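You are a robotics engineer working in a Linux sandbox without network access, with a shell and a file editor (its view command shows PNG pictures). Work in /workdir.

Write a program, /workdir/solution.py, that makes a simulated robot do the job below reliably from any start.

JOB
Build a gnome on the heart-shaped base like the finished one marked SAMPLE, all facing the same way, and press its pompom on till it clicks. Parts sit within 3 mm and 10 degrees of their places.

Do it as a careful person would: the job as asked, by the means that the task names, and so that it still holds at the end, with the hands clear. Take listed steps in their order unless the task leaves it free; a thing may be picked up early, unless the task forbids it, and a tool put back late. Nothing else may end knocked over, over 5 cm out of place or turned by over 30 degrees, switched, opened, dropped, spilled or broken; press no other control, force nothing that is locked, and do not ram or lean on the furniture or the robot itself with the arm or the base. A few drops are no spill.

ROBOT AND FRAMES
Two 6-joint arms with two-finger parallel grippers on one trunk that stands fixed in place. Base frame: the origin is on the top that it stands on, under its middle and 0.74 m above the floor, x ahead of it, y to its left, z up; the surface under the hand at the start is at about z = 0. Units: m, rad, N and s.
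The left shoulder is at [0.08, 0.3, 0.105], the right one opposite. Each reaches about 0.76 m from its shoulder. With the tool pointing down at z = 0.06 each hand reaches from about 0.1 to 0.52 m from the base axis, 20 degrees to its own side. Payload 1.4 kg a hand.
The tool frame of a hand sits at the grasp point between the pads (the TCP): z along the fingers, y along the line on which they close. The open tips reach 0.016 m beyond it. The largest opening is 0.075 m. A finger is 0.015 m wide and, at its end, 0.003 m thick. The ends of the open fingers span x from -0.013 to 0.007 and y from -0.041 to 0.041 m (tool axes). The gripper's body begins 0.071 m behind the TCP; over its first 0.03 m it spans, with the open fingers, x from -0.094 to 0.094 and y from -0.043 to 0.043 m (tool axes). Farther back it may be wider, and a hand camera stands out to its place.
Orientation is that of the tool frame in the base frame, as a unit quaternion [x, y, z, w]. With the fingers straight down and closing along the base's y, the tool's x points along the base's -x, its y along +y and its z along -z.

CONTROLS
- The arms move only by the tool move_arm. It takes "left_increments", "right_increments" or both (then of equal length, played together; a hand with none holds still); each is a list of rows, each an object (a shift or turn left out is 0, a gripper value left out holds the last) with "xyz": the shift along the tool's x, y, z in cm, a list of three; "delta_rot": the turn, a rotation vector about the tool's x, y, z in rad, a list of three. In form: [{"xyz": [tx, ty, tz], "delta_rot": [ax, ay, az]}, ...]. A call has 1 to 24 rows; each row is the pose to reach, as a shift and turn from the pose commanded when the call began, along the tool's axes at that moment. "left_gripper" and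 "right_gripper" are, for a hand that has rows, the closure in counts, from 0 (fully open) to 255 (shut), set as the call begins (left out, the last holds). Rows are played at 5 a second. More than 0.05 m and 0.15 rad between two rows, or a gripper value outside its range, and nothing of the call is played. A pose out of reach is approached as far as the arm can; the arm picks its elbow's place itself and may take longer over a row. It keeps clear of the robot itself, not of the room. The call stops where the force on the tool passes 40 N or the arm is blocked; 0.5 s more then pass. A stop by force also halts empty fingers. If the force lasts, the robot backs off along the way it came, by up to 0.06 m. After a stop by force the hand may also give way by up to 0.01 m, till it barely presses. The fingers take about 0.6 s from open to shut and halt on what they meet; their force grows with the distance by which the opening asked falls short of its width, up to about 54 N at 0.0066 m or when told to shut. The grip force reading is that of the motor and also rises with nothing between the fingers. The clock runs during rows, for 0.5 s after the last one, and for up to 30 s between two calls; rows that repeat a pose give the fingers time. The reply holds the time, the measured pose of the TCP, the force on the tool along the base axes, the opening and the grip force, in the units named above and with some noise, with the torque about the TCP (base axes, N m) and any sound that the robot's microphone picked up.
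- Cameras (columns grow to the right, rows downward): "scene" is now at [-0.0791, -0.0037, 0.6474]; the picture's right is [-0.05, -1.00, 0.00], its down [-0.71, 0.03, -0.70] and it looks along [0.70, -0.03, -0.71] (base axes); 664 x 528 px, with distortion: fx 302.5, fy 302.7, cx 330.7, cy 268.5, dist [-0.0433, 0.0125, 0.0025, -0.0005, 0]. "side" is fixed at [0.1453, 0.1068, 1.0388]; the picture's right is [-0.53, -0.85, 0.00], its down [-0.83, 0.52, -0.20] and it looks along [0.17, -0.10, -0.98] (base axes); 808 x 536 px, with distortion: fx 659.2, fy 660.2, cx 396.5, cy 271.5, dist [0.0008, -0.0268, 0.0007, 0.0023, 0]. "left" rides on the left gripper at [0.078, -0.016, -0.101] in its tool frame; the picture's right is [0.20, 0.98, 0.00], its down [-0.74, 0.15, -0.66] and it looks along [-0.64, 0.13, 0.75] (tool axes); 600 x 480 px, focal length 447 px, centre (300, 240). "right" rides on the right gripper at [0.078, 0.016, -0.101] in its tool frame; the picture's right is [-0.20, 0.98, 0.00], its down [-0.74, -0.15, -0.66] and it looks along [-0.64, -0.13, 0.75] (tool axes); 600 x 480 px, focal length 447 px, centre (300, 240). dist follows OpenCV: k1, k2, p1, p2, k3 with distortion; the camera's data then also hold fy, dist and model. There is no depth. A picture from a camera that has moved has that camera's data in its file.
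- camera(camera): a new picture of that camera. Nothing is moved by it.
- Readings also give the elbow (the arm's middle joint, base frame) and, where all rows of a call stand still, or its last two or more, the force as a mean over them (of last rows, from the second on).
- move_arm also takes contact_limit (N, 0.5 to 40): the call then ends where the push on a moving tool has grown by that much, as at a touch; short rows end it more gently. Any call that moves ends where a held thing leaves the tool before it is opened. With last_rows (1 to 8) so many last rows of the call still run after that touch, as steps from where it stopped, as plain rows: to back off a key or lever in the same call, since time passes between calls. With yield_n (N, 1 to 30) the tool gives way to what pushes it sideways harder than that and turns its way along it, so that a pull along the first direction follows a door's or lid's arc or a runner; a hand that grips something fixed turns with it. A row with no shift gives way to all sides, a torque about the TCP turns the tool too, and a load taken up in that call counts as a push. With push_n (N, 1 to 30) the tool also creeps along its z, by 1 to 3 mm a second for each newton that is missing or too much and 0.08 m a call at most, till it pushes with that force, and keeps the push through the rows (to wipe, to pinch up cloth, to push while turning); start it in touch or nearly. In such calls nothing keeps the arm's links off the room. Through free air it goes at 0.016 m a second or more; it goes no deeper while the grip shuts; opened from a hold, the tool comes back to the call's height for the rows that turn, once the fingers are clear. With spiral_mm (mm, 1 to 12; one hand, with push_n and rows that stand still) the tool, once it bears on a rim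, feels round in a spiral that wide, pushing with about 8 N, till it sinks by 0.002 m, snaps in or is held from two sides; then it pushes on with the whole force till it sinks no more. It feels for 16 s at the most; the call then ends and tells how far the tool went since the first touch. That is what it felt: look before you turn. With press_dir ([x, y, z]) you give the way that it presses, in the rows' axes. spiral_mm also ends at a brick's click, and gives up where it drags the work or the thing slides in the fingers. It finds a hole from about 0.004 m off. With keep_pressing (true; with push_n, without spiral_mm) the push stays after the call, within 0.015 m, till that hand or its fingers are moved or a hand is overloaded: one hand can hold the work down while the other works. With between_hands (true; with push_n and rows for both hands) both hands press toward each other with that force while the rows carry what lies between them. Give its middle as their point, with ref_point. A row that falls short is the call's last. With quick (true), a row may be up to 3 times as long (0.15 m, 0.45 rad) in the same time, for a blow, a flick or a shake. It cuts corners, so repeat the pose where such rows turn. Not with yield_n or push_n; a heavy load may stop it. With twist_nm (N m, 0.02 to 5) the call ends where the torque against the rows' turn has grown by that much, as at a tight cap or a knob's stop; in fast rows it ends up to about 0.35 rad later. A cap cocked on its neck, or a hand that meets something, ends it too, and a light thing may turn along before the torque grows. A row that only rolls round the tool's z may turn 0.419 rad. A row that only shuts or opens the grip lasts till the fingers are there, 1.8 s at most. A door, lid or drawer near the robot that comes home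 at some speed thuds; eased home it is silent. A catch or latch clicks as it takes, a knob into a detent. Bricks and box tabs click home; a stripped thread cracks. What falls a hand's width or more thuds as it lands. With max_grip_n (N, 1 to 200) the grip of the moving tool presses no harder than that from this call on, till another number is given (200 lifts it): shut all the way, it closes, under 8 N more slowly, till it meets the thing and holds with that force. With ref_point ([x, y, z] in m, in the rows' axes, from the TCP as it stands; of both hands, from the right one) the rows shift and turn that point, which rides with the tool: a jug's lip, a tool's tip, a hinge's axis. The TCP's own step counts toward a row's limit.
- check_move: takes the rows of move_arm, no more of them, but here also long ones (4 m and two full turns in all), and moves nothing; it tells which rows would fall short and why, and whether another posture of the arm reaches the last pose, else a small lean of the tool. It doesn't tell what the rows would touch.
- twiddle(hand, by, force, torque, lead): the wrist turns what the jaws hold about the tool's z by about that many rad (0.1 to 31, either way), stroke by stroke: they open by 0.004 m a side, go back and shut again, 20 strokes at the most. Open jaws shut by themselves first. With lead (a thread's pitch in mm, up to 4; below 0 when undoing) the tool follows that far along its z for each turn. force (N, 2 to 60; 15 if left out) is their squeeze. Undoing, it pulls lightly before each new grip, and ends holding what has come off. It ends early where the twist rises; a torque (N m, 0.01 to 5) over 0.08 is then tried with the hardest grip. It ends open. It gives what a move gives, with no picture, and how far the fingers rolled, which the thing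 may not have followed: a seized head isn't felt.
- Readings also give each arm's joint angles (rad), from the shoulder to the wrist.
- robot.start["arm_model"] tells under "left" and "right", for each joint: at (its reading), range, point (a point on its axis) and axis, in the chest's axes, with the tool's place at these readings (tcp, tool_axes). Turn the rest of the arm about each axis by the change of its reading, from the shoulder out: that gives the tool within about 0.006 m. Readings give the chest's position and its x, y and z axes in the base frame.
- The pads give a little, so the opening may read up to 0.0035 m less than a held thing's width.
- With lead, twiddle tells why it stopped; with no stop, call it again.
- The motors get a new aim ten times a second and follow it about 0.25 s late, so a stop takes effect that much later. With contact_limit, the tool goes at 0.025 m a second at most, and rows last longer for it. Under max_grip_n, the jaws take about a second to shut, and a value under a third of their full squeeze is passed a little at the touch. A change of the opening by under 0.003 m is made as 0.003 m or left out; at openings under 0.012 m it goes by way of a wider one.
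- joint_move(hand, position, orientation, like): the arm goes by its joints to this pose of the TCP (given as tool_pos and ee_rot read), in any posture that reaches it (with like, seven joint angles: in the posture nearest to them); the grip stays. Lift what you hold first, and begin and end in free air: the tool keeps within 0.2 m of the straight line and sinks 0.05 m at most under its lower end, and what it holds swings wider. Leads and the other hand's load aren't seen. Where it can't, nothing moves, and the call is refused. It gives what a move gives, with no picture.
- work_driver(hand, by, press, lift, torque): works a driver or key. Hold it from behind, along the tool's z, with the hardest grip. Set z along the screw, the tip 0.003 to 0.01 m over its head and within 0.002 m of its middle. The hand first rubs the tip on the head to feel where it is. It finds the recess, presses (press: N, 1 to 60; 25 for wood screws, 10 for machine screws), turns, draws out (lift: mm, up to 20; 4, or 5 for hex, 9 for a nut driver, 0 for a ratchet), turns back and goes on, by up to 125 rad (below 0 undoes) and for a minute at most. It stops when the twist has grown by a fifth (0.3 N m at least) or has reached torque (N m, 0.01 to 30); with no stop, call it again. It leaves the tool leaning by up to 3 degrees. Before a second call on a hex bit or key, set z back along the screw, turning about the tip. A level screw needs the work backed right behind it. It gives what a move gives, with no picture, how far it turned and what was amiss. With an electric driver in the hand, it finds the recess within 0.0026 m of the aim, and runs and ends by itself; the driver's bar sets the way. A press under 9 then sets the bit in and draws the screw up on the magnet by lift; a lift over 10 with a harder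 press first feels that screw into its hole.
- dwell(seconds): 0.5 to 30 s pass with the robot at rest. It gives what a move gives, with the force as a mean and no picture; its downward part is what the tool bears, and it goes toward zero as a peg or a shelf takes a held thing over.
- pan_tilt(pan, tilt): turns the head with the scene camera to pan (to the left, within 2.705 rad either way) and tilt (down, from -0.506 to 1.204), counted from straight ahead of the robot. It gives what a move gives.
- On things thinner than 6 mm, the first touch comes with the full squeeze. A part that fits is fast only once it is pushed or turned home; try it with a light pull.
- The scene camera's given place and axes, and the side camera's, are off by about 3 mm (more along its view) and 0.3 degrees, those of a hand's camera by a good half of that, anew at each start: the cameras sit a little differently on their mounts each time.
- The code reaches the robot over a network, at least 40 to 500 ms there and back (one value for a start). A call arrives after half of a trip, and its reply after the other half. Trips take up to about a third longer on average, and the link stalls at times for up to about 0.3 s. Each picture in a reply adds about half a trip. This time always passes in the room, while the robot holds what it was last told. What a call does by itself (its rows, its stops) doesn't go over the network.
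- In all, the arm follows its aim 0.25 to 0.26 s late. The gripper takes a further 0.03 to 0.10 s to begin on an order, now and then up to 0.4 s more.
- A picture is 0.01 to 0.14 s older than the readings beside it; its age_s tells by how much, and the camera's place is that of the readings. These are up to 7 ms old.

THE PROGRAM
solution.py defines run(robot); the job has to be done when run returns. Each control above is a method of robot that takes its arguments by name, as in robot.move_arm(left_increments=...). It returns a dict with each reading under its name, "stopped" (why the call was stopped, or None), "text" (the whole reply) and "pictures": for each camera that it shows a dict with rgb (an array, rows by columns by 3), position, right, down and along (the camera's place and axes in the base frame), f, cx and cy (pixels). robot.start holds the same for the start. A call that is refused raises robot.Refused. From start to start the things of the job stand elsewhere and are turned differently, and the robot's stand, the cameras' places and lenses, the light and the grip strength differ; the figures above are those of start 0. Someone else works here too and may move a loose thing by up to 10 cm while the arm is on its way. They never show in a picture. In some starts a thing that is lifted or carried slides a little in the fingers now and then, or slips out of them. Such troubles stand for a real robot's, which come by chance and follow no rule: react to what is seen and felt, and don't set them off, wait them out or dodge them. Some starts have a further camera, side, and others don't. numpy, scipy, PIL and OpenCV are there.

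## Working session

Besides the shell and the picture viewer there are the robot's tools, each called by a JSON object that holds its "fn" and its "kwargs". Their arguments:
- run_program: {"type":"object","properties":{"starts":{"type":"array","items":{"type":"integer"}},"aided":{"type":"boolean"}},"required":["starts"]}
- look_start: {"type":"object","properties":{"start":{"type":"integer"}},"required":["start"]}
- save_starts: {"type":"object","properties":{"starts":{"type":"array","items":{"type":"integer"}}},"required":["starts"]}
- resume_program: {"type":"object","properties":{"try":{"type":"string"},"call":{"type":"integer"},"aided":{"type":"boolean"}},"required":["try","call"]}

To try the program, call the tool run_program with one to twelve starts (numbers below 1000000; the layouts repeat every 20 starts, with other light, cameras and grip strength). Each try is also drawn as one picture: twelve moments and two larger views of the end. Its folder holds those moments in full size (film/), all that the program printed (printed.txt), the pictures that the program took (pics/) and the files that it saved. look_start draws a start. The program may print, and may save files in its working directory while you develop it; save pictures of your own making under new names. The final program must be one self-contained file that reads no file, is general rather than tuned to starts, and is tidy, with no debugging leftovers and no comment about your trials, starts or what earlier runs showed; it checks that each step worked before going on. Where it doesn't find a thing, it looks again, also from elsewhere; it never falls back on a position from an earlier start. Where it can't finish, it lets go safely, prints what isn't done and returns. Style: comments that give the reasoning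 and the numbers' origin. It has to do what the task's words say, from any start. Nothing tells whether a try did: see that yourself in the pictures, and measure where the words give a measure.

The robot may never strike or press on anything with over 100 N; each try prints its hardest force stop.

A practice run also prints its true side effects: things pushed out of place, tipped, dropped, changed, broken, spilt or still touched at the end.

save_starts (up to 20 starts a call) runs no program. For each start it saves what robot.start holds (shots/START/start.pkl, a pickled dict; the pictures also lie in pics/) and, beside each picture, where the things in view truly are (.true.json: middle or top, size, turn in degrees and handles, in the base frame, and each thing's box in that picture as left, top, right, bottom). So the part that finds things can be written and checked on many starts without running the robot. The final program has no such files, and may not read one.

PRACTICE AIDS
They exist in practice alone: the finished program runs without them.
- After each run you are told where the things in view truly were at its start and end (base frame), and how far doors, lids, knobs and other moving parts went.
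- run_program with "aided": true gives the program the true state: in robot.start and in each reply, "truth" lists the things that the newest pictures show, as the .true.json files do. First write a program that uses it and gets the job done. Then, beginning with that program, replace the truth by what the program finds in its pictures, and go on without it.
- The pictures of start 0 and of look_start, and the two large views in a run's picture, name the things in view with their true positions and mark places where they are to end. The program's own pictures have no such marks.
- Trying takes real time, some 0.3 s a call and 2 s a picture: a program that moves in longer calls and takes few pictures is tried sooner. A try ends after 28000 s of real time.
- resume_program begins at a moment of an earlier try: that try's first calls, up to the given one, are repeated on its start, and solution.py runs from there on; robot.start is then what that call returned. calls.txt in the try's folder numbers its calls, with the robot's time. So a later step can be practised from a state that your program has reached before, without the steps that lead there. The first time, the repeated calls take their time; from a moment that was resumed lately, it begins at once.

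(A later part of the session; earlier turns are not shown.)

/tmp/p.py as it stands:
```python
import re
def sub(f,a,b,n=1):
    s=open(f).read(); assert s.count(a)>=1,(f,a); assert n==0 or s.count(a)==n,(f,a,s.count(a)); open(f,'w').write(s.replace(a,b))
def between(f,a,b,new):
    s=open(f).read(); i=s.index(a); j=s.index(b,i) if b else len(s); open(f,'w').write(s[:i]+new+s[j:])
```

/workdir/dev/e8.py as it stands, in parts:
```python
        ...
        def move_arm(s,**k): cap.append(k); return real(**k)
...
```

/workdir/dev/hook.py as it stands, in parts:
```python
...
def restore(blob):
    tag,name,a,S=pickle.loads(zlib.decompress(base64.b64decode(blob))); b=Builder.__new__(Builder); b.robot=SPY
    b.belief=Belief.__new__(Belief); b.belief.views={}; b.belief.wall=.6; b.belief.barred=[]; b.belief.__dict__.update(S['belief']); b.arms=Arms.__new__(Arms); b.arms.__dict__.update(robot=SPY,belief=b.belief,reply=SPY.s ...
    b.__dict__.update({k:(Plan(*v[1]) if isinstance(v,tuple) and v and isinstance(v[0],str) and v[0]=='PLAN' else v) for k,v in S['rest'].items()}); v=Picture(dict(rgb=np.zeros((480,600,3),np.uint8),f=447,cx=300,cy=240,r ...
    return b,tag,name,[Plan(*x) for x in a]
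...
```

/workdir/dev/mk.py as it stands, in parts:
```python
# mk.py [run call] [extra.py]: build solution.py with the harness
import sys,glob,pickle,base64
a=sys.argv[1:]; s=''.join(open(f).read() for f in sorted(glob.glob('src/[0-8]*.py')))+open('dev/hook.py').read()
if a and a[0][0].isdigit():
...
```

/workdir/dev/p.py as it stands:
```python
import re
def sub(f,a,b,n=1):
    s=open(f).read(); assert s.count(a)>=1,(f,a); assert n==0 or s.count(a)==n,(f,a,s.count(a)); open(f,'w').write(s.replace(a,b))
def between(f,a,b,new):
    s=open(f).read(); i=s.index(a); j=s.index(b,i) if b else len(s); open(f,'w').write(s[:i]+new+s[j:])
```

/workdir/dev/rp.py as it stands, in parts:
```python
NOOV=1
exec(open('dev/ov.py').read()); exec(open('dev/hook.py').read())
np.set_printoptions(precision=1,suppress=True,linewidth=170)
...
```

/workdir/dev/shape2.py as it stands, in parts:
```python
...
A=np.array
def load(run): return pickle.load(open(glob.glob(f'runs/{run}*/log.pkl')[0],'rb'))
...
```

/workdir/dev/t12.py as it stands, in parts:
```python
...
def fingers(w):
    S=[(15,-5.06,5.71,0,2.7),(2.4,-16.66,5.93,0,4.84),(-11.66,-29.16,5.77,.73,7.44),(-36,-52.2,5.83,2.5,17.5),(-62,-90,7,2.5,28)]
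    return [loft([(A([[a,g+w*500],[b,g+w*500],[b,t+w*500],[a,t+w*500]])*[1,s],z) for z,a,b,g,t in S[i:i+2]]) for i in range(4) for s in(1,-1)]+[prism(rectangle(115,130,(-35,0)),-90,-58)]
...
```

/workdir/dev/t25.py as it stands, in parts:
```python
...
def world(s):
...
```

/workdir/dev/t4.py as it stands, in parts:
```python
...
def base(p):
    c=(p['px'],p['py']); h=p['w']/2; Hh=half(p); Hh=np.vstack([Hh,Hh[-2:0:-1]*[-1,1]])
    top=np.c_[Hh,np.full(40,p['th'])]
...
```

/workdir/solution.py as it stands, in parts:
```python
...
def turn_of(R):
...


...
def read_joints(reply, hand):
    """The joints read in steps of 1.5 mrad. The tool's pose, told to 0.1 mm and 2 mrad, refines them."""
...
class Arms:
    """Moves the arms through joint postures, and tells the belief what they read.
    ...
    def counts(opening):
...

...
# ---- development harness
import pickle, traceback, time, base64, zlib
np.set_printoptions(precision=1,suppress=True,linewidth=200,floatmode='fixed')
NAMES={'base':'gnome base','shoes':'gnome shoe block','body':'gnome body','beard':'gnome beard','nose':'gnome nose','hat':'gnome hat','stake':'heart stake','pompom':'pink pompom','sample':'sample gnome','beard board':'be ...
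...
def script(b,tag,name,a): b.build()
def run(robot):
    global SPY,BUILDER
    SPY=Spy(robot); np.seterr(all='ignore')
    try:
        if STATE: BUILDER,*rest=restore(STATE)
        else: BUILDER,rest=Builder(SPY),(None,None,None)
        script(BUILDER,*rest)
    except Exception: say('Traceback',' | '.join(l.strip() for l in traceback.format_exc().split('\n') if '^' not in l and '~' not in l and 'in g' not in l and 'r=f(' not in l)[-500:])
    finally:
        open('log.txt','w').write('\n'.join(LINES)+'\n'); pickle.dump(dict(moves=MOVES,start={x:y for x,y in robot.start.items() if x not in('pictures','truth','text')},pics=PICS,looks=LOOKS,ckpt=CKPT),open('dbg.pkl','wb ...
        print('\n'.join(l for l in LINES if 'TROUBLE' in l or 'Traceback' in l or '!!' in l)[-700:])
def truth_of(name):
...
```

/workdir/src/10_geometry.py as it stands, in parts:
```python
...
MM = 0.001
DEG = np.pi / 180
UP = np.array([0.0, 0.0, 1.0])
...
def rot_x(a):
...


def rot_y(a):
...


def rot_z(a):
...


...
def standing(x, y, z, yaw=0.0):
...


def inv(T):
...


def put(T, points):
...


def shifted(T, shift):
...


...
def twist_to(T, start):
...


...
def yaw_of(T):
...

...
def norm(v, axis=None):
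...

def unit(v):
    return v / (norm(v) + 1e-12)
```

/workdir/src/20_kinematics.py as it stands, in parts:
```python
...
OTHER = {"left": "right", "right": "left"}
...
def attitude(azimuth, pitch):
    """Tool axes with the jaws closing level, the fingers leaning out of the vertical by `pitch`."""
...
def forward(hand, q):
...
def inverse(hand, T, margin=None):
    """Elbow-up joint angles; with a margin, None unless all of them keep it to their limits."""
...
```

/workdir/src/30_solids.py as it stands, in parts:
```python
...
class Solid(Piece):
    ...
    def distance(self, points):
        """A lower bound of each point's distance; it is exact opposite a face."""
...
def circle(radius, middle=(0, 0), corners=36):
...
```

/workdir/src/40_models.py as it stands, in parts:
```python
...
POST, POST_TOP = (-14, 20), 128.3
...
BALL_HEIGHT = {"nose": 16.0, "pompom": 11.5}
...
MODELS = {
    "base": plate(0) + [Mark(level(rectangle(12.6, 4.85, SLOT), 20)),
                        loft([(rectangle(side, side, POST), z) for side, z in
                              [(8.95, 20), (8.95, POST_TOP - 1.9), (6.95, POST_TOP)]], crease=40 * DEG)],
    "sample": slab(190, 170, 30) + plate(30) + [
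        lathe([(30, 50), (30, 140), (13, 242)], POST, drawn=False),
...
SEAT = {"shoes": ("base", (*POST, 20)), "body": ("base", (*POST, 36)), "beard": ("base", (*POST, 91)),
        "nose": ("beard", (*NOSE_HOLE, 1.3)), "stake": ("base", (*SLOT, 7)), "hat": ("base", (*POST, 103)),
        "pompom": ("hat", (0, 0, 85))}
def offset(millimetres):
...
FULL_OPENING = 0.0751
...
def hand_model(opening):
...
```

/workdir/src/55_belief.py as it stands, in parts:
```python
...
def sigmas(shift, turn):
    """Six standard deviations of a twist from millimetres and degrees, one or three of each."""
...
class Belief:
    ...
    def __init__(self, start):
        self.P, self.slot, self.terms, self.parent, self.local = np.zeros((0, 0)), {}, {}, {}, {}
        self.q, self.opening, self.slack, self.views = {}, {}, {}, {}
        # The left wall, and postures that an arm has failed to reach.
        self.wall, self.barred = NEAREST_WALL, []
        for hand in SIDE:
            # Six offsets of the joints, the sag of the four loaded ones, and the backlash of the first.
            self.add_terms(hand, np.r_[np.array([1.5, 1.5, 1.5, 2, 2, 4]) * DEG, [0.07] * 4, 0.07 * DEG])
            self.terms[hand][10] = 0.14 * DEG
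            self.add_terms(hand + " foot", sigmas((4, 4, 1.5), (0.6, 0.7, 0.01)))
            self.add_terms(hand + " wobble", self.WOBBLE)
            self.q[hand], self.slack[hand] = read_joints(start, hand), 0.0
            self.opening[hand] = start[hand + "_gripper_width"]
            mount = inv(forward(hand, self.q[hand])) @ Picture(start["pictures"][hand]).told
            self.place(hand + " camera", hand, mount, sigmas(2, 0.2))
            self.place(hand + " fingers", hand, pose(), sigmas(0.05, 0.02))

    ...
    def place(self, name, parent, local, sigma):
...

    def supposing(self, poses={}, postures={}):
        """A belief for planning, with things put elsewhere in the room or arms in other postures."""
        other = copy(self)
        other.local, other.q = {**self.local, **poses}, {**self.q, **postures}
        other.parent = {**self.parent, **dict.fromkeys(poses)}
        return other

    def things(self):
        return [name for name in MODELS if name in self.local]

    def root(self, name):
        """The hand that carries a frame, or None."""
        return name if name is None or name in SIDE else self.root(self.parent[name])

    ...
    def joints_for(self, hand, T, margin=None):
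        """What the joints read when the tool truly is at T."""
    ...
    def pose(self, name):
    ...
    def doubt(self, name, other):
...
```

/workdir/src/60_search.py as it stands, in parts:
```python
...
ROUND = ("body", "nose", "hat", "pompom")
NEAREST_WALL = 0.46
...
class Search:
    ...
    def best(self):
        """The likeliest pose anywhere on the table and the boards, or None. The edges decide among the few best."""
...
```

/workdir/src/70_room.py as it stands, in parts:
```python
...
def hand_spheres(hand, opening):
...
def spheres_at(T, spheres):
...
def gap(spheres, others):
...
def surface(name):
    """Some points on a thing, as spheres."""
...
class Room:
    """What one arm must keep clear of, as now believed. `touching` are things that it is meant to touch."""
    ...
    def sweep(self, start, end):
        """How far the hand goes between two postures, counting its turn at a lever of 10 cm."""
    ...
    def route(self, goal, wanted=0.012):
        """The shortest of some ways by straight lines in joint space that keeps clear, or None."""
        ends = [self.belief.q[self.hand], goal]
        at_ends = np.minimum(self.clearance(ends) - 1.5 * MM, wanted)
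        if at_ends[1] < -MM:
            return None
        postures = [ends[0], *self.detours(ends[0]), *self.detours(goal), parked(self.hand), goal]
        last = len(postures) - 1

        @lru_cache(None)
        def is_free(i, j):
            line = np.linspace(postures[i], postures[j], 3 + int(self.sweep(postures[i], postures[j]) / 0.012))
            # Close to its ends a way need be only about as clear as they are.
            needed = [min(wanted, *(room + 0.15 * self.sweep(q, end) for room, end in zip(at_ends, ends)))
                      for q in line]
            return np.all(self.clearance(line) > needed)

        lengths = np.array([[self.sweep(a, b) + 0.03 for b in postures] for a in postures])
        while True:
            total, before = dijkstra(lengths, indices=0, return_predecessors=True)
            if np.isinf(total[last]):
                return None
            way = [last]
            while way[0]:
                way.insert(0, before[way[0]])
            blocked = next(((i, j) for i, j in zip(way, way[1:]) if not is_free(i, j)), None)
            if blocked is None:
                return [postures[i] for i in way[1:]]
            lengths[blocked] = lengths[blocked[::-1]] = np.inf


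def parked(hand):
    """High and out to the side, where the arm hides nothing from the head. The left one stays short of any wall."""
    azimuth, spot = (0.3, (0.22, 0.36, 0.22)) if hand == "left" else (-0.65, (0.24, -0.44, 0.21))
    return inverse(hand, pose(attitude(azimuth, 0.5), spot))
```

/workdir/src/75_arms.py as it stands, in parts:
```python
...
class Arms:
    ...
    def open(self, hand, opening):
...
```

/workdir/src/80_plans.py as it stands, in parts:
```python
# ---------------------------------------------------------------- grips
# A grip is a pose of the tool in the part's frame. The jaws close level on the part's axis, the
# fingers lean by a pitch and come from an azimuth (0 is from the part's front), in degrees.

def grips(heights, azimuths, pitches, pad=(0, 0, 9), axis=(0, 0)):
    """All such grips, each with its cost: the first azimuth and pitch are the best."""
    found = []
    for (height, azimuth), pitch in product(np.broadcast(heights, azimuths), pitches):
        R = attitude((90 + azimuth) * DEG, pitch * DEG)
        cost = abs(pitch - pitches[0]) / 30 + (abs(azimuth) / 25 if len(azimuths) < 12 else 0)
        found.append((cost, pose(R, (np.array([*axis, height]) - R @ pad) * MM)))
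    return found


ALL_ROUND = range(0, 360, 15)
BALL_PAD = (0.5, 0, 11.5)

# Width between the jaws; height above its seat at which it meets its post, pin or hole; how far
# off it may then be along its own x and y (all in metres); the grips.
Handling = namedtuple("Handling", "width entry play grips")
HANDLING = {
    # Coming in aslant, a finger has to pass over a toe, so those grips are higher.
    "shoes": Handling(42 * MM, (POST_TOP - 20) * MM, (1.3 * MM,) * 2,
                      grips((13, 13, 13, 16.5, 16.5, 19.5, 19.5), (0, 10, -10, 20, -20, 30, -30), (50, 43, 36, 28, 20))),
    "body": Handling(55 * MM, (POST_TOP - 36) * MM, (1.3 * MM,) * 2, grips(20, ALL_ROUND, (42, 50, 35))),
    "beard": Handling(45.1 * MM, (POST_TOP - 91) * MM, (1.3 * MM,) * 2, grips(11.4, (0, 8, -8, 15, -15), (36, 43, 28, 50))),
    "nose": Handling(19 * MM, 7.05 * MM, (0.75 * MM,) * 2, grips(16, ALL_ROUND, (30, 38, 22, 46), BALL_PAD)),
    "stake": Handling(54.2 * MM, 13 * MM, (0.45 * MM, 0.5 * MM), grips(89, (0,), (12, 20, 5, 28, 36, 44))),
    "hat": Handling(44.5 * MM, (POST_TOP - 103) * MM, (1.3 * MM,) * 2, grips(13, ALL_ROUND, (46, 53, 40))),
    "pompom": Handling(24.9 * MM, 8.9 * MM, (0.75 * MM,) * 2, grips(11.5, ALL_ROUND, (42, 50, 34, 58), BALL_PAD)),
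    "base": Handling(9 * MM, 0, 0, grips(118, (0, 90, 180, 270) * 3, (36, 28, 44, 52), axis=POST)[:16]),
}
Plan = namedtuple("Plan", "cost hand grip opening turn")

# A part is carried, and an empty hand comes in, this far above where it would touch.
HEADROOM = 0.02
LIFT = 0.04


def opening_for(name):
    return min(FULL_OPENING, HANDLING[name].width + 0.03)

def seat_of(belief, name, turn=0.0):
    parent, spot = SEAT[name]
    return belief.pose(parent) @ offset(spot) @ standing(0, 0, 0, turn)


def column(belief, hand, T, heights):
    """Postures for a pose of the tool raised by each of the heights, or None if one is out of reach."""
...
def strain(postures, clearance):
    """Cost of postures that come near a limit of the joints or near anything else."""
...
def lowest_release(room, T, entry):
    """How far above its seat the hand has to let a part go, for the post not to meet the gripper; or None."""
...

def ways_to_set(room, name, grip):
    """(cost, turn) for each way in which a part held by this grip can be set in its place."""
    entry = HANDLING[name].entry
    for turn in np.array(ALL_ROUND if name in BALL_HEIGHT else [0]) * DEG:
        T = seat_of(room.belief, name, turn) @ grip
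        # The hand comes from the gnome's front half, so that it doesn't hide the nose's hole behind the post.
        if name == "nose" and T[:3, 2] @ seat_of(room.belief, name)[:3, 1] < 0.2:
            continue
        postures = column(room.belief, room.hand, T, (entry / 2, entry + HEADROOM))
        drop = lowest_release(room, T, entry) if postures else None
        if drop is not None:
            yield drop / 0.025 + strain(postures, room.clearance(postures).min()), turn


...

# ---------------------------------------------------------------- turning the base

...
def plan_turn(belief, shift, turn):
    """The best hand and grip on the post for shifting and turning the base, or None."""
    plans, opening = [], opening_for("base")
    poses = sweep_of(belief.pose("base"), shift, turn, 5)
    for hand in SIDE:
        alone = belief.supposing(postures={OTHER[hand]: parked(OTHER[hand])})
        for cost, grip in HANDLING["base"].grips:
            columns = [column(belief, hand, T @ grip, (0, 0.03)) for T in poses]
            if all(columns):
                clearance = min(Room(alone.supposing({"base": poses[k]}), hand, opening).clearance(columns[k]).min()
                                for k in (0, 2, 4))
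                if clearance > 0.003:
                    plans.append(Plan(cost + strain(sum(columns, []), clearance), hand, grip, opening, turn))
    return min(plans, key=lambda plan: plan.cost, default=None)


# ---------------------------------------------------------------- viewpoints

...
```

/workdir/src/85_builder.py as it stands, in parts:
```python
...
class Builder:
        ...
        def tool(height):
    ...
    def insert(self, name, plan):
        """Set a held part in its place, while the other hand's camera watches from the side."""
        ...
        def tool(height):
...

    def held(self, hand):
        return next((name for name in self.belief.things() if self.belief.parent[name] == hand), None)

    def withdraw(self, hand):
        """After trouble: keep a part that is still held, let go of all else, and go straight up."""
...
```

```bash
cd /workdir; grep -a "== \|!!\|TROUBLE" runs/029_start31/log.txt | sed 's/  */ /g' | cut -c1-70 | tail -14; sed -n '20,27p' runs/029_start1/log.txt | cut -c1-110;  sed -n '26,31p' runs/029_start27/log.txt | cut -c1-110
```

```text
173 241 == take stake right cost 0.1 az 0 pitch 12 turn 0
187 265 == CKPT insert stake
212 293 == CKPT arrange hat
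212 293 == take hat right cost 1.1 az 60 pitch 46 turn 0
225 315 == CKPT insert hat
227 322 !! stopped in row 9 (right hand): the held thing left the tool
227 322 TROUBLE the right arm was stopped: stopped in row 9 (right han
234 336 == CKPT arrange hat
234 336 == take hat right cost 1.1 az 60 pitch 46 turn 0
248 358 == CKPT insert hat
269 384 == CKPT arrange pompom
269 384 == take pompom right cost 0.5 az -15 pitch 42 turn 60
285 408 == CKPT insert pompom
304 428 !! snap
 19   52 look l  leftF:0.97/85/1 shoes:0.85/274/2 beardB:0.84/106/1 beard:0.61/99/1 body:0.93/45/1 
 20   55   move l 2 at [253 251  42] err [-0.7  0.4 -0.4] F [-1.8, -2.1, 2.3] w 72.2 
 21   55 look l  leftF:0.96/85/1 shoes:0.86/236/1 beardB:0.85/146/1 beard:0.62/83/3 body:0.97/43/0 
 22   58   move l .+.-.. at [255 250  38] err [ 0.9 -1.0  0.7] F [-0.2, 0.9, 0.6] w 72.2 
 23   61   move l ...... at [255 249  38] err [ 0.1 -0.2  0.1] F [0.7, -0.2, 1.1] w 40.6 
 24   64 !! stopped in row 6 (left hand): the held thing left the tool; the commanded pose is now the measured
 24   64 TROUBLE the left arm was stopped: stopped in row 6 (left hand): the held thing left the tool; the com
 25   67   move l ...... at [254 250  78] err [ 0.0 -0.5 -0.2] F [0.6, -0.5, 0.3] w 0.0 
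 25   53 look l  shoes:0.91/248/0 beardB:0.92/95/2 beard:0.69/81/2 body:0.82/65/0 
 25   53 == CKPT insert shoes
 26   57 !! stopped in row 16 (left hand): the held thing left the tool; the commanded pose is now the measure
 26   57 TROUBLE the left arm was stopped: stopped in row 16 (left hand): the held thing left the tool; the co
 27   60   move l ...... at [326 -26 170] err [0.6 0.1 0.5] F [-1.1, 1.6, -2.3] w 0.0 
 28   61   move l ...... at [326 -26 170] err [0.3 0.1 0.2] F [-0.5, 1.8, -2.5] w 20.0 
```

```bash
cd /workdir; cp -r src bak/src035
python - <<'E'
exec(open('dev/p.py').read())
sub('src/10_geometry.py','''def unit(v):
    return v / (norm(v) + 1e-12)
''','''def unit(v):
    return v / (norm(v) + 1e-12)


def directions(count):
    """Unit vectors spread evenly over the sphere, along a spiral that turns by the golden angle."""
    z, a = np.linspace(1, -1, 2 * count + 1)[1::2], np.arange(count) * np.pi * (3 - np.sqrt(5))
    return np.c_[np.sqrt(1 - z * z) * np.cos(a), np.sqrt(1 - z * z) * np.sin(a), z]


def pointing(z, roll=0.0):
    """Axes whose z has a given direction."""
    return rot_z(np.arctan2(z[1], z[0])) @ rot_y(np.arccos(np.clip(z[2] / norm(z), -1, 1))) @ rot_z(roll)


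def shortest_path(lengths, true_length):
    """(length, nodes) from a graph's first node to its last, or None.

    `lengths` are lower bounds. True lengths take long to find, so only those along the best path are.
    """
    known = set()
    while True:
        total, before = dijkstra(lengths, indices=0, return_predecessors=True)
        if np.isinf(total[-1]):
            return None
        path = [len(lengths) - 1]
        while path[0]:
            path.insert(0, before[path[0]])
        edge = next((edge for edge in zip(path, path[1:]) if edge not in known), None)
        if edge is None:
            return total[-1], path
        known.add(edge)
        lengths[edge] = true_length(*edge)
''')
between('src/70_room.py','        last = len(postures) - 1','def parked','''        lengths = np.array([[self.sweep(a, b) + 0.03 for b in postures] for a in postures])

        def true_length(i, j):
            line = np.linspace(postures[i], postures[j], 1 + int(lengths[i, j] / 0.012))
            # Close to its ends a way need be only about as clear as they are.
            needed = [min(wanted, *(room + 0.15 * self.sweep(q, end) for room, end in zip(at_ends, ends)))
                      for q in line]
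            return lengths[i, j] if np.all(self.clearance(line) > needed) else np.inf

        found = shortest_path(lengths, true_length)
        return found and [postures[i] for i in found[1][1:]]


''')
sub('src/70_room.py','1 + int(lengths[i, j] / 0.012))','3 + int(self.sweep(postures[i], postures[j]) / 0.012))')
between('src/55_belief.py','    def supposing','    def things','''    def supposing(self, poses={}, postures={}, parent=None):
        """A belief for planning, with things put elsewhere, in the room or in a hand, or arms in other postures."""
        other = copy(self)
        other.local, other.q = {**self.local, **poses}, {**self.q, **postures}
        other.parent = {**self.parent, **dict.fromkeys(poses, parent)}
        return other

''')
sub('src/55_belief.py','''        self.wall, self.barred = NEAREST_WALL, []
''','''        self.wall, self.barred = NEAREST_WALL, []
        # Parts that have been out of their upright stand, and the evidence on each spin of those in doubt.
        self.fallen, self.spins = set(), {}
''')
sub('dev/hook.py',"b.belief.barred=[];","b.belief.barred=[]; b.belief.fallen=set(); b.belief.spins={};")
between('src/80_plans.py','# ---------------------------------------------------------------- grips','def seat_of','''# ---------------------------------------------------------------- grips
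# A grip is a pose of the tool in the part's frame, with the width between the jaws.

Grip = namedtuple("Grip", "cost pose width")
ALL_ROUND = range(0, 360, 15)
BALL_PAD = (0.5, 0, 11.5)


def grips(width, heights, azimuths, pitches, pad=(0, 0, 9), axis=(0, 0)):
    """Grips to set a part with. The jaws close level on its axis; the fingers come from an azimuth
    (0 is from its front) and lean by a pitch, in degrees. The first azimuth and pitch are the best."""
    found = []
    for (height, azimuth), pitch in product(np.broadcast(heights, azimuths), pitches):
        R = attitude((90 + azimuth) * DEG, pitch * DEG)
        cost = abs(pitch - pitches[0]) / 30 + (abs(azimuth) / 25 if len(azimuths) < 12 else 0)
        found.append(Grip(cost, pose(R, (np.array([*axis, height]) - R @ pad) * MM), width * MM))
    return found


# Height above its seat at which a part meets its post, pin or hole; how far off it
# may then be along its own x and y (in metres); the grips to set it with.
Handling = namedtuple("Handling", "entry play grips")
HANDLING = {
    # Coming in aslant, a finger has to pass over a toe, so those grips are higher.
    "shoes": Handling((POST_TOP - 20) * MM, (1.3 * MM,) * 2,
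                      grips(42, (13, 13, 13, 16.5, 16.5, 19.5, 19.5), (0, 10, -10, 20, -20, 30, -30),
                            (50, 43, 36, 28, 20))),
    "body": Handling((POST_TOP - 36) * MM, (1.3 * MM,) * 2, grips(55, 20, ALL_ROUND, (42, 50, 35))),
    "beard": Handling((POST_TOP - 91) * MM, (1.3 * MM,) * 2, grips(45.1, 11.4, (0, 8, -8, 15, -15), (36, 43, 28, 50))),
    "nose": Handling(7.05 * MM, (0.75 * MM,) * 2, grips(19, 16, ALL_ROUND, (30, 38, 22, 46), BALL_PAD)),
    "stake": Handling(13 * MM, (0.45 * MM, 0.5 * MM), grips(54.2, 89, (0,), (12, 20, 5, 28, 36, 44))),
    "hat": Handling((POST_TOP - 103) * MM, (1.3 * MM,) * 2, grips(44.5, 13, ALL_ROUND, (46, 53, 40))),
    "pompom": Handling(8.9 * MM, (0.75 * MM,) * 2, grips(24.9, 11.5, ALL_ROUND, (42, 50, 34, 58), BALL_PAD)),
}
POST_GRIPS = grips(9, 118, (0, 90, 180, 270) * 3, (36, 28, 44, 52), axis=POST)[:16]

# A step of handling. `away` is the way from the grip to where the hand comes from, along the part's axes.
# `turn` is that of the part on its seat, or of the base; `meeting` the posture of a hand that hands over.
Plan = namedtuple("Plan", "cost hand grip opening away turn meeting", defaults=(UP, None, None))

# A part is carried, and an empty hand comes in, this far above where it would touch.
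HEADROOM = 0.02
LIFT = 0.04


def opening_for(grip, spare=0.03):
    return min(FULL_OPENING, grip.width + spare)


''')
between('src/80_plans.py','def ways_to_set','# ---------------------------------------------------------------- turning','''def setting_room(belief, name, hand):
    alone = belief.supposing({name: seat_of(belief, name)}, {OTHER[hand]: parked(OTHER[hand])})
    return Room(alone, hand, HANDLING[name].grips[0].width + 0.002, touching=[name])


def way_to_set(room, name, grip):
    """(cost, turn) of the best way in which a part held by this grip can be set in its place."""
    entry, ways = HANDLING[name].entry, [(np.inf, 0.0)]
    # Body and hat look alike all round. They keep the front that the kit gave them, unless a fall has lost it.
    turns = ALL_ROUND if name in BALL_HEIGHT else ALL_ROUND[::6] if name in set(ROUND) & room.belief.fallen else [0]
    for turn in np.array(turns) * DEG:
        T = seat_of(room.belief, name, turn) @ grip.pose
        # The hand comes from the gnome's front half, so that it doesn't hide the nose's hole behind the post.
        if name == "nose" and T[:3, 2] @ seat_of(room.belief, name)[:3, 1] < 0.2:
            continue
        postures = column(room.belief, room.hand, T, (entry / 2, entry + HEADROOM))
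        drop = lowest_release(room, T, entry) if postures else None
        if drop is not None:
            ways.append((grip.cost + drop / 0.025 + strain(postures, room.clearance(postures).min()), turn))
    return min(ways)


def taking_cost(room, name, grip, away, spared=0.0):
    """Cost of closing a grip on a part where it lies and lifting it. The last `spared` metres may touch."""
    belief, T = room.belief, room.belief.pose(name)
    shifts = [T[:3, :3] @ away * back for back in (spared, HEADROOM, LIFT)] + [LIFT * UP]
    postures = [belief.joints_for(room.hand, shifted(T @ grip.pose, shift), 0.05) for shift in shifts]
    clearance = 0 if any(q is None for q in postures) else room.clearance(postures[:3]).min()
    return strain(postures, clearance) if clearance > 0.0012 else np.inf


def grip_held(belief, name):
    """The grip by which a part is held. Its cost is infinite unless it is near one to set the part with."""
    T, listed = inv(belief.local[name]), HANDLING[name].grips
    miss, cost = min((abs(twist_to(T, grip.pose) / sigmas(8, 14)).max(), grip.cost) for grip in listed)
    return Grip(cost if miss < 1 else np.inf, T, belief.opening[belief.parent[name]] + 0.0012)


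def cheapest(plans):
    return min((plan for plan in plans if plan.cost < np.inf), key=lambda plan: plan.cost, default=None)


def plan_for(belief, name):
    """The best hand and grip that take a part from where it is and set it in its place, or None."""
    holder, plans = belief.root(name), []
    for hand in [holder] if holder else SIDE:
        setting, opening = setting_room(belief, name, hand), opening_for(HANDLING[name].grips[0])
        taking = Room(belief.supposing(postures={OTHER[hand]: parked(OTHER[hand])}), hand, opening)
        for grip in [grip_held(belief, name)] if holder else HANDLING[name].grips:
            cost = 0 if holder else taking_cost(taking, name, grip, UP)
            if cost + grip.cost < np.inf:
                more, turn = way_to_set(setting, name, grip)
                plans.append(Plan(cost + more, hand, grip, opening, UP, turn))
    return cheapest(plans)


def ways_to_end(belief, name):
    """A plan for each hand and grip that could set a part, however it came by it."""
    plans = []
    for hand in SIDE:
        room = setting_room(belief, name, hand)
        for grip in HANDLING[name].grips:
            cost, turn = way_to_set(room, name, grip)
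            plans += [Plan(cost, hand, grip, opening_for(grip, SNUG), -grip.pose[:3, 2], turn)] * (cost < np.inf)
    return plans


''')
sub('src/80_plans.py','''    plans, opening = [], opening_for("base")
''','''    plans, opening = [], opening_for(POST_GRIPS[0])
''')
between('src/80_plans.py','''    for hand in SIDE:
        alone = belief.supposing(postures={OTHER[hand]: parked(OTHER[hand])})
        for cost, grip in HANDLING["base"]''','# ---------------------------------------------------------------- viewpoints','''    for hand in [hand for hand in SIDE if not belief.held(hand)]:
        alone = belief.supposing(postures={OTHER[hand]: parked(OTHER[hand])})
        for grip in POST_GRIPS:
            columns = [column(belief, hand, T @ grip.pose, (0, 0.03)) for T in poses]
            if all(columns):
                clearance = min(Room(alone.supposing({"base": poses[k]}), hand, opening).clearance(columns[k]).min()
                                for k in (0, 2, 4))
                if clearance > 0.003:
                    plans.append(Plan(grip.cost + strain(sum(columns, []), clearance), hand, grip, opening, UP, turn))
    return cheapest(plans)


''')
sub('src/55_belief.py','    def root(self','''    def held(self, hand):
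        return next((name for name in self.things() if self.parent[name] == hand), None)

    def root(self''')
E
cat > src/82_regrip.py <<'E'
# ---------------------------------------------------------------- from hand to hand
# A part that has fallen over, or lies awkwardly, is picked up by any pinch that reaches it.
# It is then passed between the hands until one has it by a grip to set it with.

# The jaws open this much wider than the part, and a hand comes in along its fingers from this far.
SNUG = 0.016
RUN_IN = 0.07


def diameters(width, height):
    return [(width, (0, 0, height), (x, y, 0)) for x, y in circle(1, corners=12)[:6]]


# Lines between two opposite faces of each part: width, middle and direction.
PINCH_LINES = {
    "shoes": [(42, (0, 0, 8), (1, 0, 0)), (56.4, (0, -28, 6), (1, 0, 0))]
    + [(16, (x, y, 8), UP) for x, y in ((0, 13), (12, 6), (-12, 6))],
    "body": diameters(55, 16) + diameters(49, 40) + [(55, (x, y, 27.5), UP) for x, y in circle(13, corners=4)],
    "beard": [(45.1, (0, 0, 6), (1, 0, 0)), (39.2, (0, -20, 4.4), (1, 0, 0))]
    + [(12, (x, y, 6), UP) for x, y in ((0, 14), (13, 5), (-13, 5))],
    "nose": [(19, (0, 0, 16), across) for across in directions(36)[:18]],
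    "stake": [(12.1, (0, 0, 45), (1, 0, 0)), (54.2, (0, 0, 89), (1, 0, 0)), (4, (0, 0, 40), (0, 1, 0)),
              (4.2, (0, 0, 76), (0, 1, 0))],
    "hat": diameters(44.5, 11) + diameters(35, 34),
    "pompom": [(24.9, (0, 0, 11.5), across) for across in directions(36)[:18]],
}


def backed(T, distance):
    """A tool's pose drawn back along its fingers."""
    return shifted(T, -distance * T[:3, 2])


def solids_gap(model, spheres):
    return min((piece.distance(spheres[:, :3]) - spheres[:, 3]).min() for piece in model if isinstance(piece, Solid))


@lru_cache(None)
def pinches(name):
    """Grips on each of those lines, from all round, by which a hand meets no other bit of the part."""
    found = []
    for (width, middle, across), side, angle in product(PINCH_LINES[name], (1, -1), range(0, 360, 18)):
        R = pointing(side * np.array(across), angle * DEG)[:, [1, 2, 0]]
        # A flat stake is no higher than the very tips of the fingers.
        pad = (0.3, 0, 13.5 if name == "stake" and width > 6 else 11)
        grip = Grip(0.0, pose(R, (middle - R @ pad) * MM), width * MM)
        if all(solids_gap(MODELS[name], spheres_at(backed(grip.pose, back), hand_spheres(hand, opening))) > 0
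               for hand in SIDE for back, opening in ((0, grip.width + 0.004), (0.015, opening_for(grip, SNUG)))):
            found.append(grip)
    return found


def hands_gap(giver, one, other):
    """The least room between the hands while the taker comes in and shuts and the giver opens and leaves."""
    least = np.inf
    for backs in ((None, None), (None, 0), (0, None), (None, 0.012), (0.012, None), (None, 0.03), (0.03, None)):
        hands = [(hand, grip.pose, grip.width) if back is None else (hand, backed(grip.pose, back), opening_for(grip, SNUG))
                 for hand, grip, back in zip((giver, OTHER[giver]), (one, other), backs)]
        for (_, T, opening), (hand, U, width) in (hands, hands[::-1]):
            least = min(least, solids_gap(hand_model(opening), spheres_at(inv(T) @ U, hand_spheres(hand, width))))
        least = min(least, gap(*(spheres_at(T, hand_spheres(hand, width)) for hand, T, width in hands)).min())
        if least < 0.002:
            break
    return least


@lru_cache(None)
def offerings(hand):
    """Postures that hold a hand out over the middle of the table, turned every way that it can be."""
    spots = np.random.default_rng(0).uniform((0.2, -0.12, 0.14), (0.42, 0.12, 0.3), (300, 16, 3))
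    postures = [inverse(hand, pose(pointing(z, roll * np.pi / 8), spot), 0.2)
                for z, row in zip(directions(300), spots) for roll, spot in enumerate(row)]
    return [(q, forward(hand, q)) for q in postures if q is not None]


def meeting(belief, giver, far, near=None):
    """(cost, the giver's posture) from which the other hand can come to the pose `far`, clear
    of everything, and on to the pose `near`. Both poses are in the frame of the giver's tool."""
    taker, options = OTHER[giver], []
    for q, T in offerings(giver):
        postures = [inverse(taker, T @ far, 0.15)]
        if postures[0] is not None and near is not None:
            postures.append(inverse(taker, T @ near, 0.15))
        if postures[-1] is not None:
            options.append((strain([q, *postures], 1) + 3 * T[2, 3], q))
    for cost, q in sorted(options, key=lambda option: option[0])[:12]:
        met = belief.supposing(postures={giver: q, taker: parked(taker)})
        postures = [met.joints_for(taker, met.pose(giver) @ T, 0.05) for T in (far, far if near is None else near)]
        if (all(p is not None for p in postures) and Room(met, giver).clearance([q])[0] > 0.025
                and Room(met, taker).clearance(postures[:1])[0] > 0.006
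                and Room(met, taker, other_q=parked(giver)).clearance(postures).min() > 0.015):
            return cost, q
    return np.inf, None


def ways_to_begin(belief, name):
    """A plan for each hand and pinch that can pick a part up as it lies."""
    plans = []
    for hand in SIDE:
        alone = belief.supposing(postures={OTHER[hand]: parked(OTHER[hand])})
        for grip in pinches(name) + HANDLING[name].grips:
            R, opening, away = belief.pose(name)[:3, :3] @ grip.pose[:3, :3], opening_for(grip, SNUG), -grip.pose[:3, 2]
            if R[2, 2] < -0.4:
                # The tips may graze what the part lies on. Jaws that close aslant would tip it.
                cost = taking_cost(Room(alone, hand, opening), name, grip, away, 0.002 * (name == "stake"))
                plans += [Plan(cost + abs(R[2, 1]), hand, grip, opening, away)] * (cost < np.inf)
    return plans


def thinned(items, count):
    return [items[k] for k in np.random.default_rng(0).permutation(len(items))[:count]]


def plan_regrip(belief, name):
    """The next step on the cheapest way from hand to hand: picking the part up, or taking it over. Or None."""
    holder = belief.root(name)
    if holder:
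        begins = [Plan(0, holder, grip_held(belief, name), 0)]
    else:
        begins = sorted(ways_to_begin(belief, name), key=lambda plan: plan.cost)[:50]
    between = [Plan(0, hand, grip, opening_for(grip, SNUG), -grip.pose[:3, 2])
               for hand in SIDE for grip in thinned(pinches(name), 70)]
    ends = sorted(ways_to_end(belief, name), key=lambda plan: plan.cost)[:60]
    nodes, meetings = [None, *begins, *between, *ends], {}
    # A handover costs 3, and more the less the hands come from opposite sides.
    aways, hands = np.array([-plan.grip.pose[:3, 2] for plan in nodes[1:]]), np.array([plan.hand for plan in nodes[1:]])
    lengths = np.full((len(nodes) + 1,) * 2, np.inf)
    lengths[1:-1, 1:-1] = np.where((aways @ aways.T < 0) & (hands[:, None] != hands), 4 + aways @ aways.T, np.inf)
    lengths[0, 1:1 + len(begins)] = [1 + plan.cost for plan in begins]
    lengths[len(nodes) - len(ends):-1, -1] = [1 + plan.cost for plan in ends]

    def true_length(i, j):
        if i == 0 or j == len(nodes):
            return lengths[i, j]
        giver, one, other = nodes[i].hand, nodes[i].grip, nodes[j].grip
        if hands_gap(giver, one, other) < 0.002:
            return np.inf
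        near, holding = inv(one.pose) @ other.pose, belief.supposing({name: inv(one.pose)}, parent=giver)
        cost, meetings[i, j] = meeting(holding, giver, backed(near, RUN_IN), near)
        return lengths[i, j] if cost < np.inf else np.inf

    found = shortest_path(lengths, true_length)
    if found is None:
        return None if holder else cheapest(begins)
    first, second = found[1][1:3]
    return nodes[second]._replace(meeting=meetings[first, second]) if holder else nodes[first]


E
cat > dev/t31.py <<'E'
NOMAIN3=1
exec(open('dev/t25.py').read())
import sys
for n in SEAT: t=time.time(); print(n,len(pinches(n)),'%.1fs'%(time.time()-t),end='; ')
print(len(offerings('left')))
LIE={'shoes':[180,0],'body':[98,180],'beard':[39,180],'nose':[107],'stake':[90,-90],'hat':[103],'pompom':[100,160]}
rng=np.random.default_rng(int(sys.argv[1])); OUT=[]
CNT=[0,0]; _h=hands_gap; _m=meeting
def hands_gap(*a): CNT[0]+=1; return _h(*a)
def meeting(*a): CNT[1]+=1; return _m(*a)
for s in map(int,sys.argv[2:]):
    B,st=world(s); T=B.pose('base'); B.local['base']=standing(*T[:3,3],yaw_of(B.pose('sample'))); B.wall=.55
    for n in SEAT:
        for tilt in LIE[n]:
            while 1:
                p=rng.uniform((.2,-.2),(.52,.2)); R=rot_z(rng.uniform(0,7))@rot_x(tilt*DEG); P=put(pose(R),surface(n)[:,:3]); T=pose(R,(*(p-P.mean(0)[:2]),-P[:,2].min()))
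                S=spheres_at(T,surface(n))
                if all(solids_gap(MODELS[o],spheres_at(inv(B.pose(o)),S))>.012 for o in B.things() if o!=n): break
            C=B.supposing({n:T}); C.fallen={n}; C.opening=dict(B.opening); t=time.time(); o=''; CNT[:]=0,0
            for k in range(5):
                if plan_for(C,n): o+=' SET'; break
                pl=plan_regrip(C,n)
                if pl is None: o+=' NONE'; break
                o+=' %s%.0f'%(pl.hand[0],pl.grip.width*1000)
                if pl.meeting is not None:
                    g=OTHER[pl.hand]; one=grip_held(C,n); D=C.supposing(postures={g:pl.meeting}); gp=_h(g,one,pl.grip); o+='(%.1f)'%(gp*1000)
                    OUT.append((n,g,pl.meeting,one.width,D.joints_for(pl.hand,D.pose(n)@pl.grip.pose),pl.opening,gp))
                C=C.supposing({n:inv(pl.grip.pose)},parent=pl.hand); C.opening={pl.hand:pl.grip.width-.0012,OTHER[pl.hand]:.075}
            print(s,n,tilt,np.round(p*1000),o,'%.0fs'%(time.time()-t),CNT,flush=True)
        B.place(n,SEAT[n][0],offset(SEAT[n][1]),sigmas(1,1))
pickle.dump(OUT,open(f'dev/ho{sys.argv[1]}.pkl','wb'))
E
head -5 dev/shape2.py | cut -c1-200; timeout 570 python dev/t31.py 0 3
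```

```text
import glob,pickle,json,time,re
for f in sorted(glob.glob('src/[1-8]*.py')): exec(open(f).read())
np.set_printoptions(precision=3,suppress=True,linewidth=170)
A=np.array
def load(run): return pickle.load(open(glob.glob(f'runs/{run}*/log.pkl')[0],'rb'))
shoes 187 0.2s; body 556 0.3s; beard 125 0.1s; nose 578 0.9s; stake 138 0.1s; hat 324 0.2s; pompom 720 0.9s; 498Traceback (most recent call last):
  File "/workdir/dev/t31.py", line 22, in <module>
    pl=plan_regrip(C,n)
  File "<string>", line 120, in plan_regrip
  File "<string>", line 106, in ways_to_begin
TypeError: can't multiply sequence by non-int of type 'numpy.bool'
```

```bash
cd /workdir; python - <<'E'
exec(open('dev/p.py').read())
sub('src/82_regrip.py','''                plans += [Plan(cost + abs(R[2, 1]), hand, grip, opening, away)] * (cost < np.inf)
    return plans''','''                plans.append(Plan(cost + abs(R[2, 1]), hand, grip, opening, away))
    return ranked(plans)''')
sub('src/82_regrip.py','sorted(ways_to_begin(belief, name), key=lambda plan: plan.cost)[:50]','ways_to_begin(belief, name)[:50]')
sub('src/82_regrip.py','sorted(ways_to_end(belief, name), key=lambda plan: plan.cost)[:60]','ways_to_end(belief, name)[:60]')
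sub('src/80_plans.py','''            plans += [Plan(cost, hand, grip, opening_for(grip, SNUG), -grip.pose[:3, 2], turn)] * (cost < np.inf)
    return plans''','''            plans.append(Plan(cost, hand, grip, opening_for(grip, SNUG), -grip.pose[:3, 2], turn))
    return ranked(plans)''')
sub('src/80_plans.py','''def cheapest(plans):
    return min((plan for plan in plans if plan.cost < np.inf), key=lambda plan: plan.cost, default=None)
''','''def ranked(plans):
    return sorted((plan for plan in plans if plan.cost < np.inf), key=lambda plan: plan.cost)


def cheapest(plans):
    return next(iter(ranked(plans)), None)
''')
E
timeout 570 python dev/t31.py 0 3
```

```text
shoes 187 0.1s; body 556 0.2s; beard 125 0.1s; nose 578 0.9s; stake 138 0.1s; hat 324 0.2s; pompom 720 0.9s; 498
3 shoes 180 [205. 125.]  l56 r42(9.7) SET 2s [2, 2]
3 shoes 0 [499. 126.]  SET 0s [0, 0]
3 body 98 [240.  68.]  r55 l55(7.5) SET 5s [5, 2]
3 body 180 [514.  74.]  l55 r55(10.6) SET 4s [17, 2]
3 beard 39 [431.  10.]  r12 l45(9.8) SET 1s [2, 2]
3 beard 180 [ 485. -109.]  NONE 0s [0, 0]
3 nose 107 [227. 133.]  l19 NONE 16s [814, 0]
3 stake 90 [ 455. -108.]  r12 l54(19.8) SET 0s [2, 2]
3 stake -90 [ 329. -121.]  r54 l12(23.7) r54(31.5) SET 1s [9, 6]
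3 hat 103 [234.  52.]  l44 r44(3.3) SET 4s [54, 2]
3 pompom 100 [504. -16.]  l25 r25(3.2) SET 21s [13, 2]
3 pompom 160 [497. 187.]  l25 r25(2.2) SET 21s [10, 2]
```

```bash
cd /workdir; (timeout 280 python dev/t31.py 1 8 > /tmp/o1.txt &  timeout 280 python dev/t31.py 2 13 > /tmp/o2.txt; wait); cut -c1-80 /tmp/o1.txt /tmp/o2.txt | grep -v "^shoes"; python - <<'E'
import pickle
O=sum((pickle.load(open(f'dev/ho{k}.pkl','rb')) for k in range(3)),[])
s='import pickle\nO='+repr([(n,g,q.tolist(),float(w),p.tolist(),float(o),float(gp)) for n,g,q,w,p,o,gp in O])+'''
def run(robot):
    r=robot.start; base={h:forward(h,read_joints(r,h)) for h in SIDE}; out=[]
    def rows(h,Ts): return [{"xyz": (100 * row[:3, 3]).tolist(), "delta_rot": turn_of(row[:3, :3]).tolist()} for row in (inv(base[h])@T for T in Ts)]
    for n,g,q,w,p,o,gp in O:
        t=OTHER[g]; G=forward(g,np.array(q)); N=forward(t,np.array(p)); res=[]
        robot.move_arm(left_increments=[{}]*4,right_increments=[{}]*4,**{g+'_gripper':Arms.counts(w),t+'_gripper':Arms.counts(o)})
        Ts=[backed(N,b) for b in (.1,.07,.05,.04,.03,.02,.01,.005,0,-.005,-.01,-.02,-.03)]
        x=robot.check_move(**{g+'_increments':rows(g,[G]*len(Ts)),t+'_increments':rows(t,Ts)})['text']
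        print(n,g[0],'%.1f'%(gp*1000),x[:130])
'''
import glob
open('solution.py','w').write(''.join(open(f).read() for f in sorted(glob.glob('src/[0-8]*.py')))+s)
E
```

```text
8 shoes 180 [465. -36.]  l56 r42(6.6) SET 3s [2, 2]
8 shoes 0 [209. 101.]  SET 1s [0, 0]
8 body 98 [306. 115.]  r55 l55(2.7) SET 7s [35, 2]
8 body 180 [ 345. -146.]  l55 r55(6.1) SET 4s [5, 2]
8 beard 39 [508.  90.]  SET 0s [0, 0]
8 beard 180 [ 365. -154.]  NONE 0s [0, 0]
8 nose 107 [449.  45.]  l19 NONE 17s [583, 0]
8 stake 90 [220.  57.]  r12 l54(29.7) SET 1s [5, 2]
8 stake -90 [390. -96.]  r54 l12(32.7) r54(31.5) SET 1s [7, 5]
8 hat 103 [247. 128.]  r44 l44(5.7) SET 5s [193, 2]
8 pompom 100 [ 452. -123.]  r25 l25(2.0) SET 25s [32, 2]
8 pompom 160 [ 261. -167.]  r25 l25(2.5) SET 26s [19, 2]
13 shoes 180 [ 325. -125.]  r56 l42(9.7) SET 3s [2, 2]
13 shoes 0 [364. 156.]  SET 1s [0, 0]
13 body 98 [265. 154.]  r55 l55(6.0) SET 7s [12, 2]
13 body 180 [472.  58.]  l55 r55(5.3) SET 4s [6, 2]
13 beard 39 [340. 157.]  SET 0s [0, 0]
13 beard 180 [465.  -1.]  NONE 1s [0, 0]
13 nose 107 [346. 159.]  l19 NONE 19s [585, 0]
13 stake 90 [440.  30.]  NONE 0s [0, 0]
13 stake -90 [295. 171.]  l54 r12(23.7) l54(29.7) SET 1s [10, 6]
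13 hat 103 [204. -81.]  l44 r44(3.3) SET 7s [92, 2]
13 pompom 100 [514. -22.]  r25 l25(3.8) r25(2.2) SET 35s [172, 11]
13 pompom 160 [216. -44.]  l25 r25(2.8) SET 24s [20, 2]
```

{"fn": "run_program", "kwargs": {"starts": [3], "aided": true}}

```text
start 3: the program ran to its end; ended at 60 s after 56 calls; force stops 0; side effects: none; picture: runs/036_start3/film.png
truly, at the start (base frame, m): gnome base middle [0.315, -0.006, 0.064], turned -99.0 degrees; gnome shoe block middle [0.249, 0.313, 0.023], turned -92.0 degrees; gnome body middle [0.343, 0.22, 0.043], turned -92.0 degrees; gnome beard middle [0.347, 0.31, 0.052], turned -92.0 degrees; gnome nose middle [0.292, -0.146, 0.013], turned -110.0 degrees; gnome hat middle [0.342, -0.336, 0.075], turned -71.0 degrees; heart stake middle [0.328, -0.235, 0.054], turned -71.0 degrees; pink pompom middle [0.223, -0.297, 0.04], turned -71.0 degrees; beard board middle [0.295, 0.267, 0.041], turned -92.0 degrees; sample gnome middle [0.526, -0.265, 0.121], turned -74.0 degrees; hat board middle [0.273, -0.301, 0.014], turned -71.0 degrees
truly, at the end (base frame, m): gnome base middle [0.315, -0.006, 0.064], turned -99.0 degrees; gnome shoe block middle [0.249, 0.313, 0.023], turned -92.0 degrees; gnome body middle [0.343, 0.22, 0.043], turned -92.0 degrees; gnome beard middle [0.347, 0.31, 0.052], turned -92.0 degrees; gnome nose middle [0.292, -0.146, 0.013], turned -110.0 degrees; gnome hat middle [0.342, -0.336, 0.075], turned -71.0 degrees; heart stake middle [0.328, -0.235, 0.054], turned -71.0 degrees; pink pompom middle [0.223, -0.297, 0.04], turned -71.0 degrees; beard board middle [0.295, 0.267, 0.041], turned -92.0 degrees; sample gnome middle [0.526, -0.265, 0.121], turned -74.0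 degrees; hat board middle [0.273, -0.301, 0.014], turned -71.0 degrees
shoes l 9.7 every row is in reach
body r 7.5 every row is in reach
body l 10.6 right hand would fall short: row 1, 2 (row 1: joint 4 at its end (1 is at the shoulder); short by 0.273 m and 1.169 rad; another p
beard r 9.8 every row is in reach
stake r 19.8 every row is in reach
stake r 23.7 every row is in reach
stake l 31.5 every row is in reach
hat l 3.3 every row is in reach
pompom l 3.2 every row is in reach
pompom l 2.2 right hand would fall short: row 1, 2, 3, 4, 5, 6, 7, 8, 9, 10, 11, 12, 13 (row 1: joint 4 at its end (1 is at the shoulder); shor
shoes l 6.6 every row is in reach
body r 2.7 every row is in reach
body l 6.1 left hand would fall short: row 1, 2, 3, 4, 5, 6, 7, 8, 9, 10, 11, 12, 13 (row 1: joint 4 at its end (1 is at the shoulder); short
stake r 29.7 every row is in reach
stake r 32.7 every row is in reach
stake l 31.5 every row is in reach
hat r 5.7 right hand would fall short: row 1 (row 1: joint 4 at its end (1 is at the shoulder); short by 0.213 m and 1.204 rad; another post
pompom r 2.0 every row is in reach
pompom r 2.5 every row is in reach
shoes r 9.7 every row is in reach
body r 6.0 every row is in reach
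body l 5.3 right hand would fall short: row 1, 2, 3, 4, 5, 6 (row 1: joint 4 at its end (1 is at the shoulder); short by 0.258 m and 1.222 ra
stake l 23.7 every row is in reach
stake r 29.7 every row is in reach
hat l 3.3 every row is in reach
pompom r 3.8 right hand would fall short: row 1 (row 1: joint 4 at its end (1 is at the shoulder); short by 0.237 m and 0.733 rad; another post
pompom l 2.2 every row is in reach
pompom l 2.8 right hand would fall short: row 1, 2, 3, 4, 5 (row 1: joint 4 at its end (1 is at the shoulder); short by 0.266 m and 1.239 rad;
```

```bash
cd /workdir
cat > dev/t32.py <<'E'
exec(open('dev/shape2.py').read())
Rs=[R for R in Rotation.random(2500,random_state=0).as_matrix() if R[2,2]<0]
for w in (19,24.9):
  for p1,p2 in (((.3,0,11),BALL_PAD),((-1.5,0,12.5),BALL_PAD),((-1.5,0,12.5),(-1,0,12.5))):
    g=A([hands_gap('left',Grip(0,pose(p=-A(p1)*MM),w*MM),Grip(0,pose(R,-R@p2*MM),w*MM)) for R in Rs])*1000
    print(w,p1,p2,[(t,round(100*(g>t).mean(),1)) for t in (0,1,2,3)])
E
sed -i 's/if least < 0.002:/if least < 0:/' src/82_regrip.py; timeout 500 python dev/t32.py
```

```text
19 (0.3, 0, 11) (0.5, 0, 11.5) [(0, np.float64(5.6)), (1, np.float64(1.8)), (2, np.float64(0.2)), (3, np.float64(0.0))]
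19 (-1.5, 0, 12.5) (0.5, 0, 11.5) [(0, np.float64(4.8)), (1, np.float64(2.0)), (2, np.float64(0.1)), (3, np.float64(0.0))]
19 (-1.5, 0, 12.5) (-1, 0, 12.5) [(0, np.float64(5.4)), (1, np.float64(2.1)), (2, np.float64(0.3)), (3, np.float64(0.0))]
24.9 (0.3, 0, 11) (0.5, 0, 11.5) [(0, np.float64(12.7)), (1, np.float64(9.9)), (2, np.float64(6.3)), (3, np.float64(3.3))]
24.9 (-1.5, 0, 12.5) (0.5, 0, 11.5) [(0, np.float64(14.0)), (1, np.float64(9.7)), (2, np.float64(6.0)), (3, np.float64(3.4))]
24.9 (-1.5, 0, 12.5) (-1, 0, 12.5) [(0, np.float64(14.0)), (1, np.float64(9.7)), (2, np.float64(6.6)), (3, np.float64(3.6))]
```

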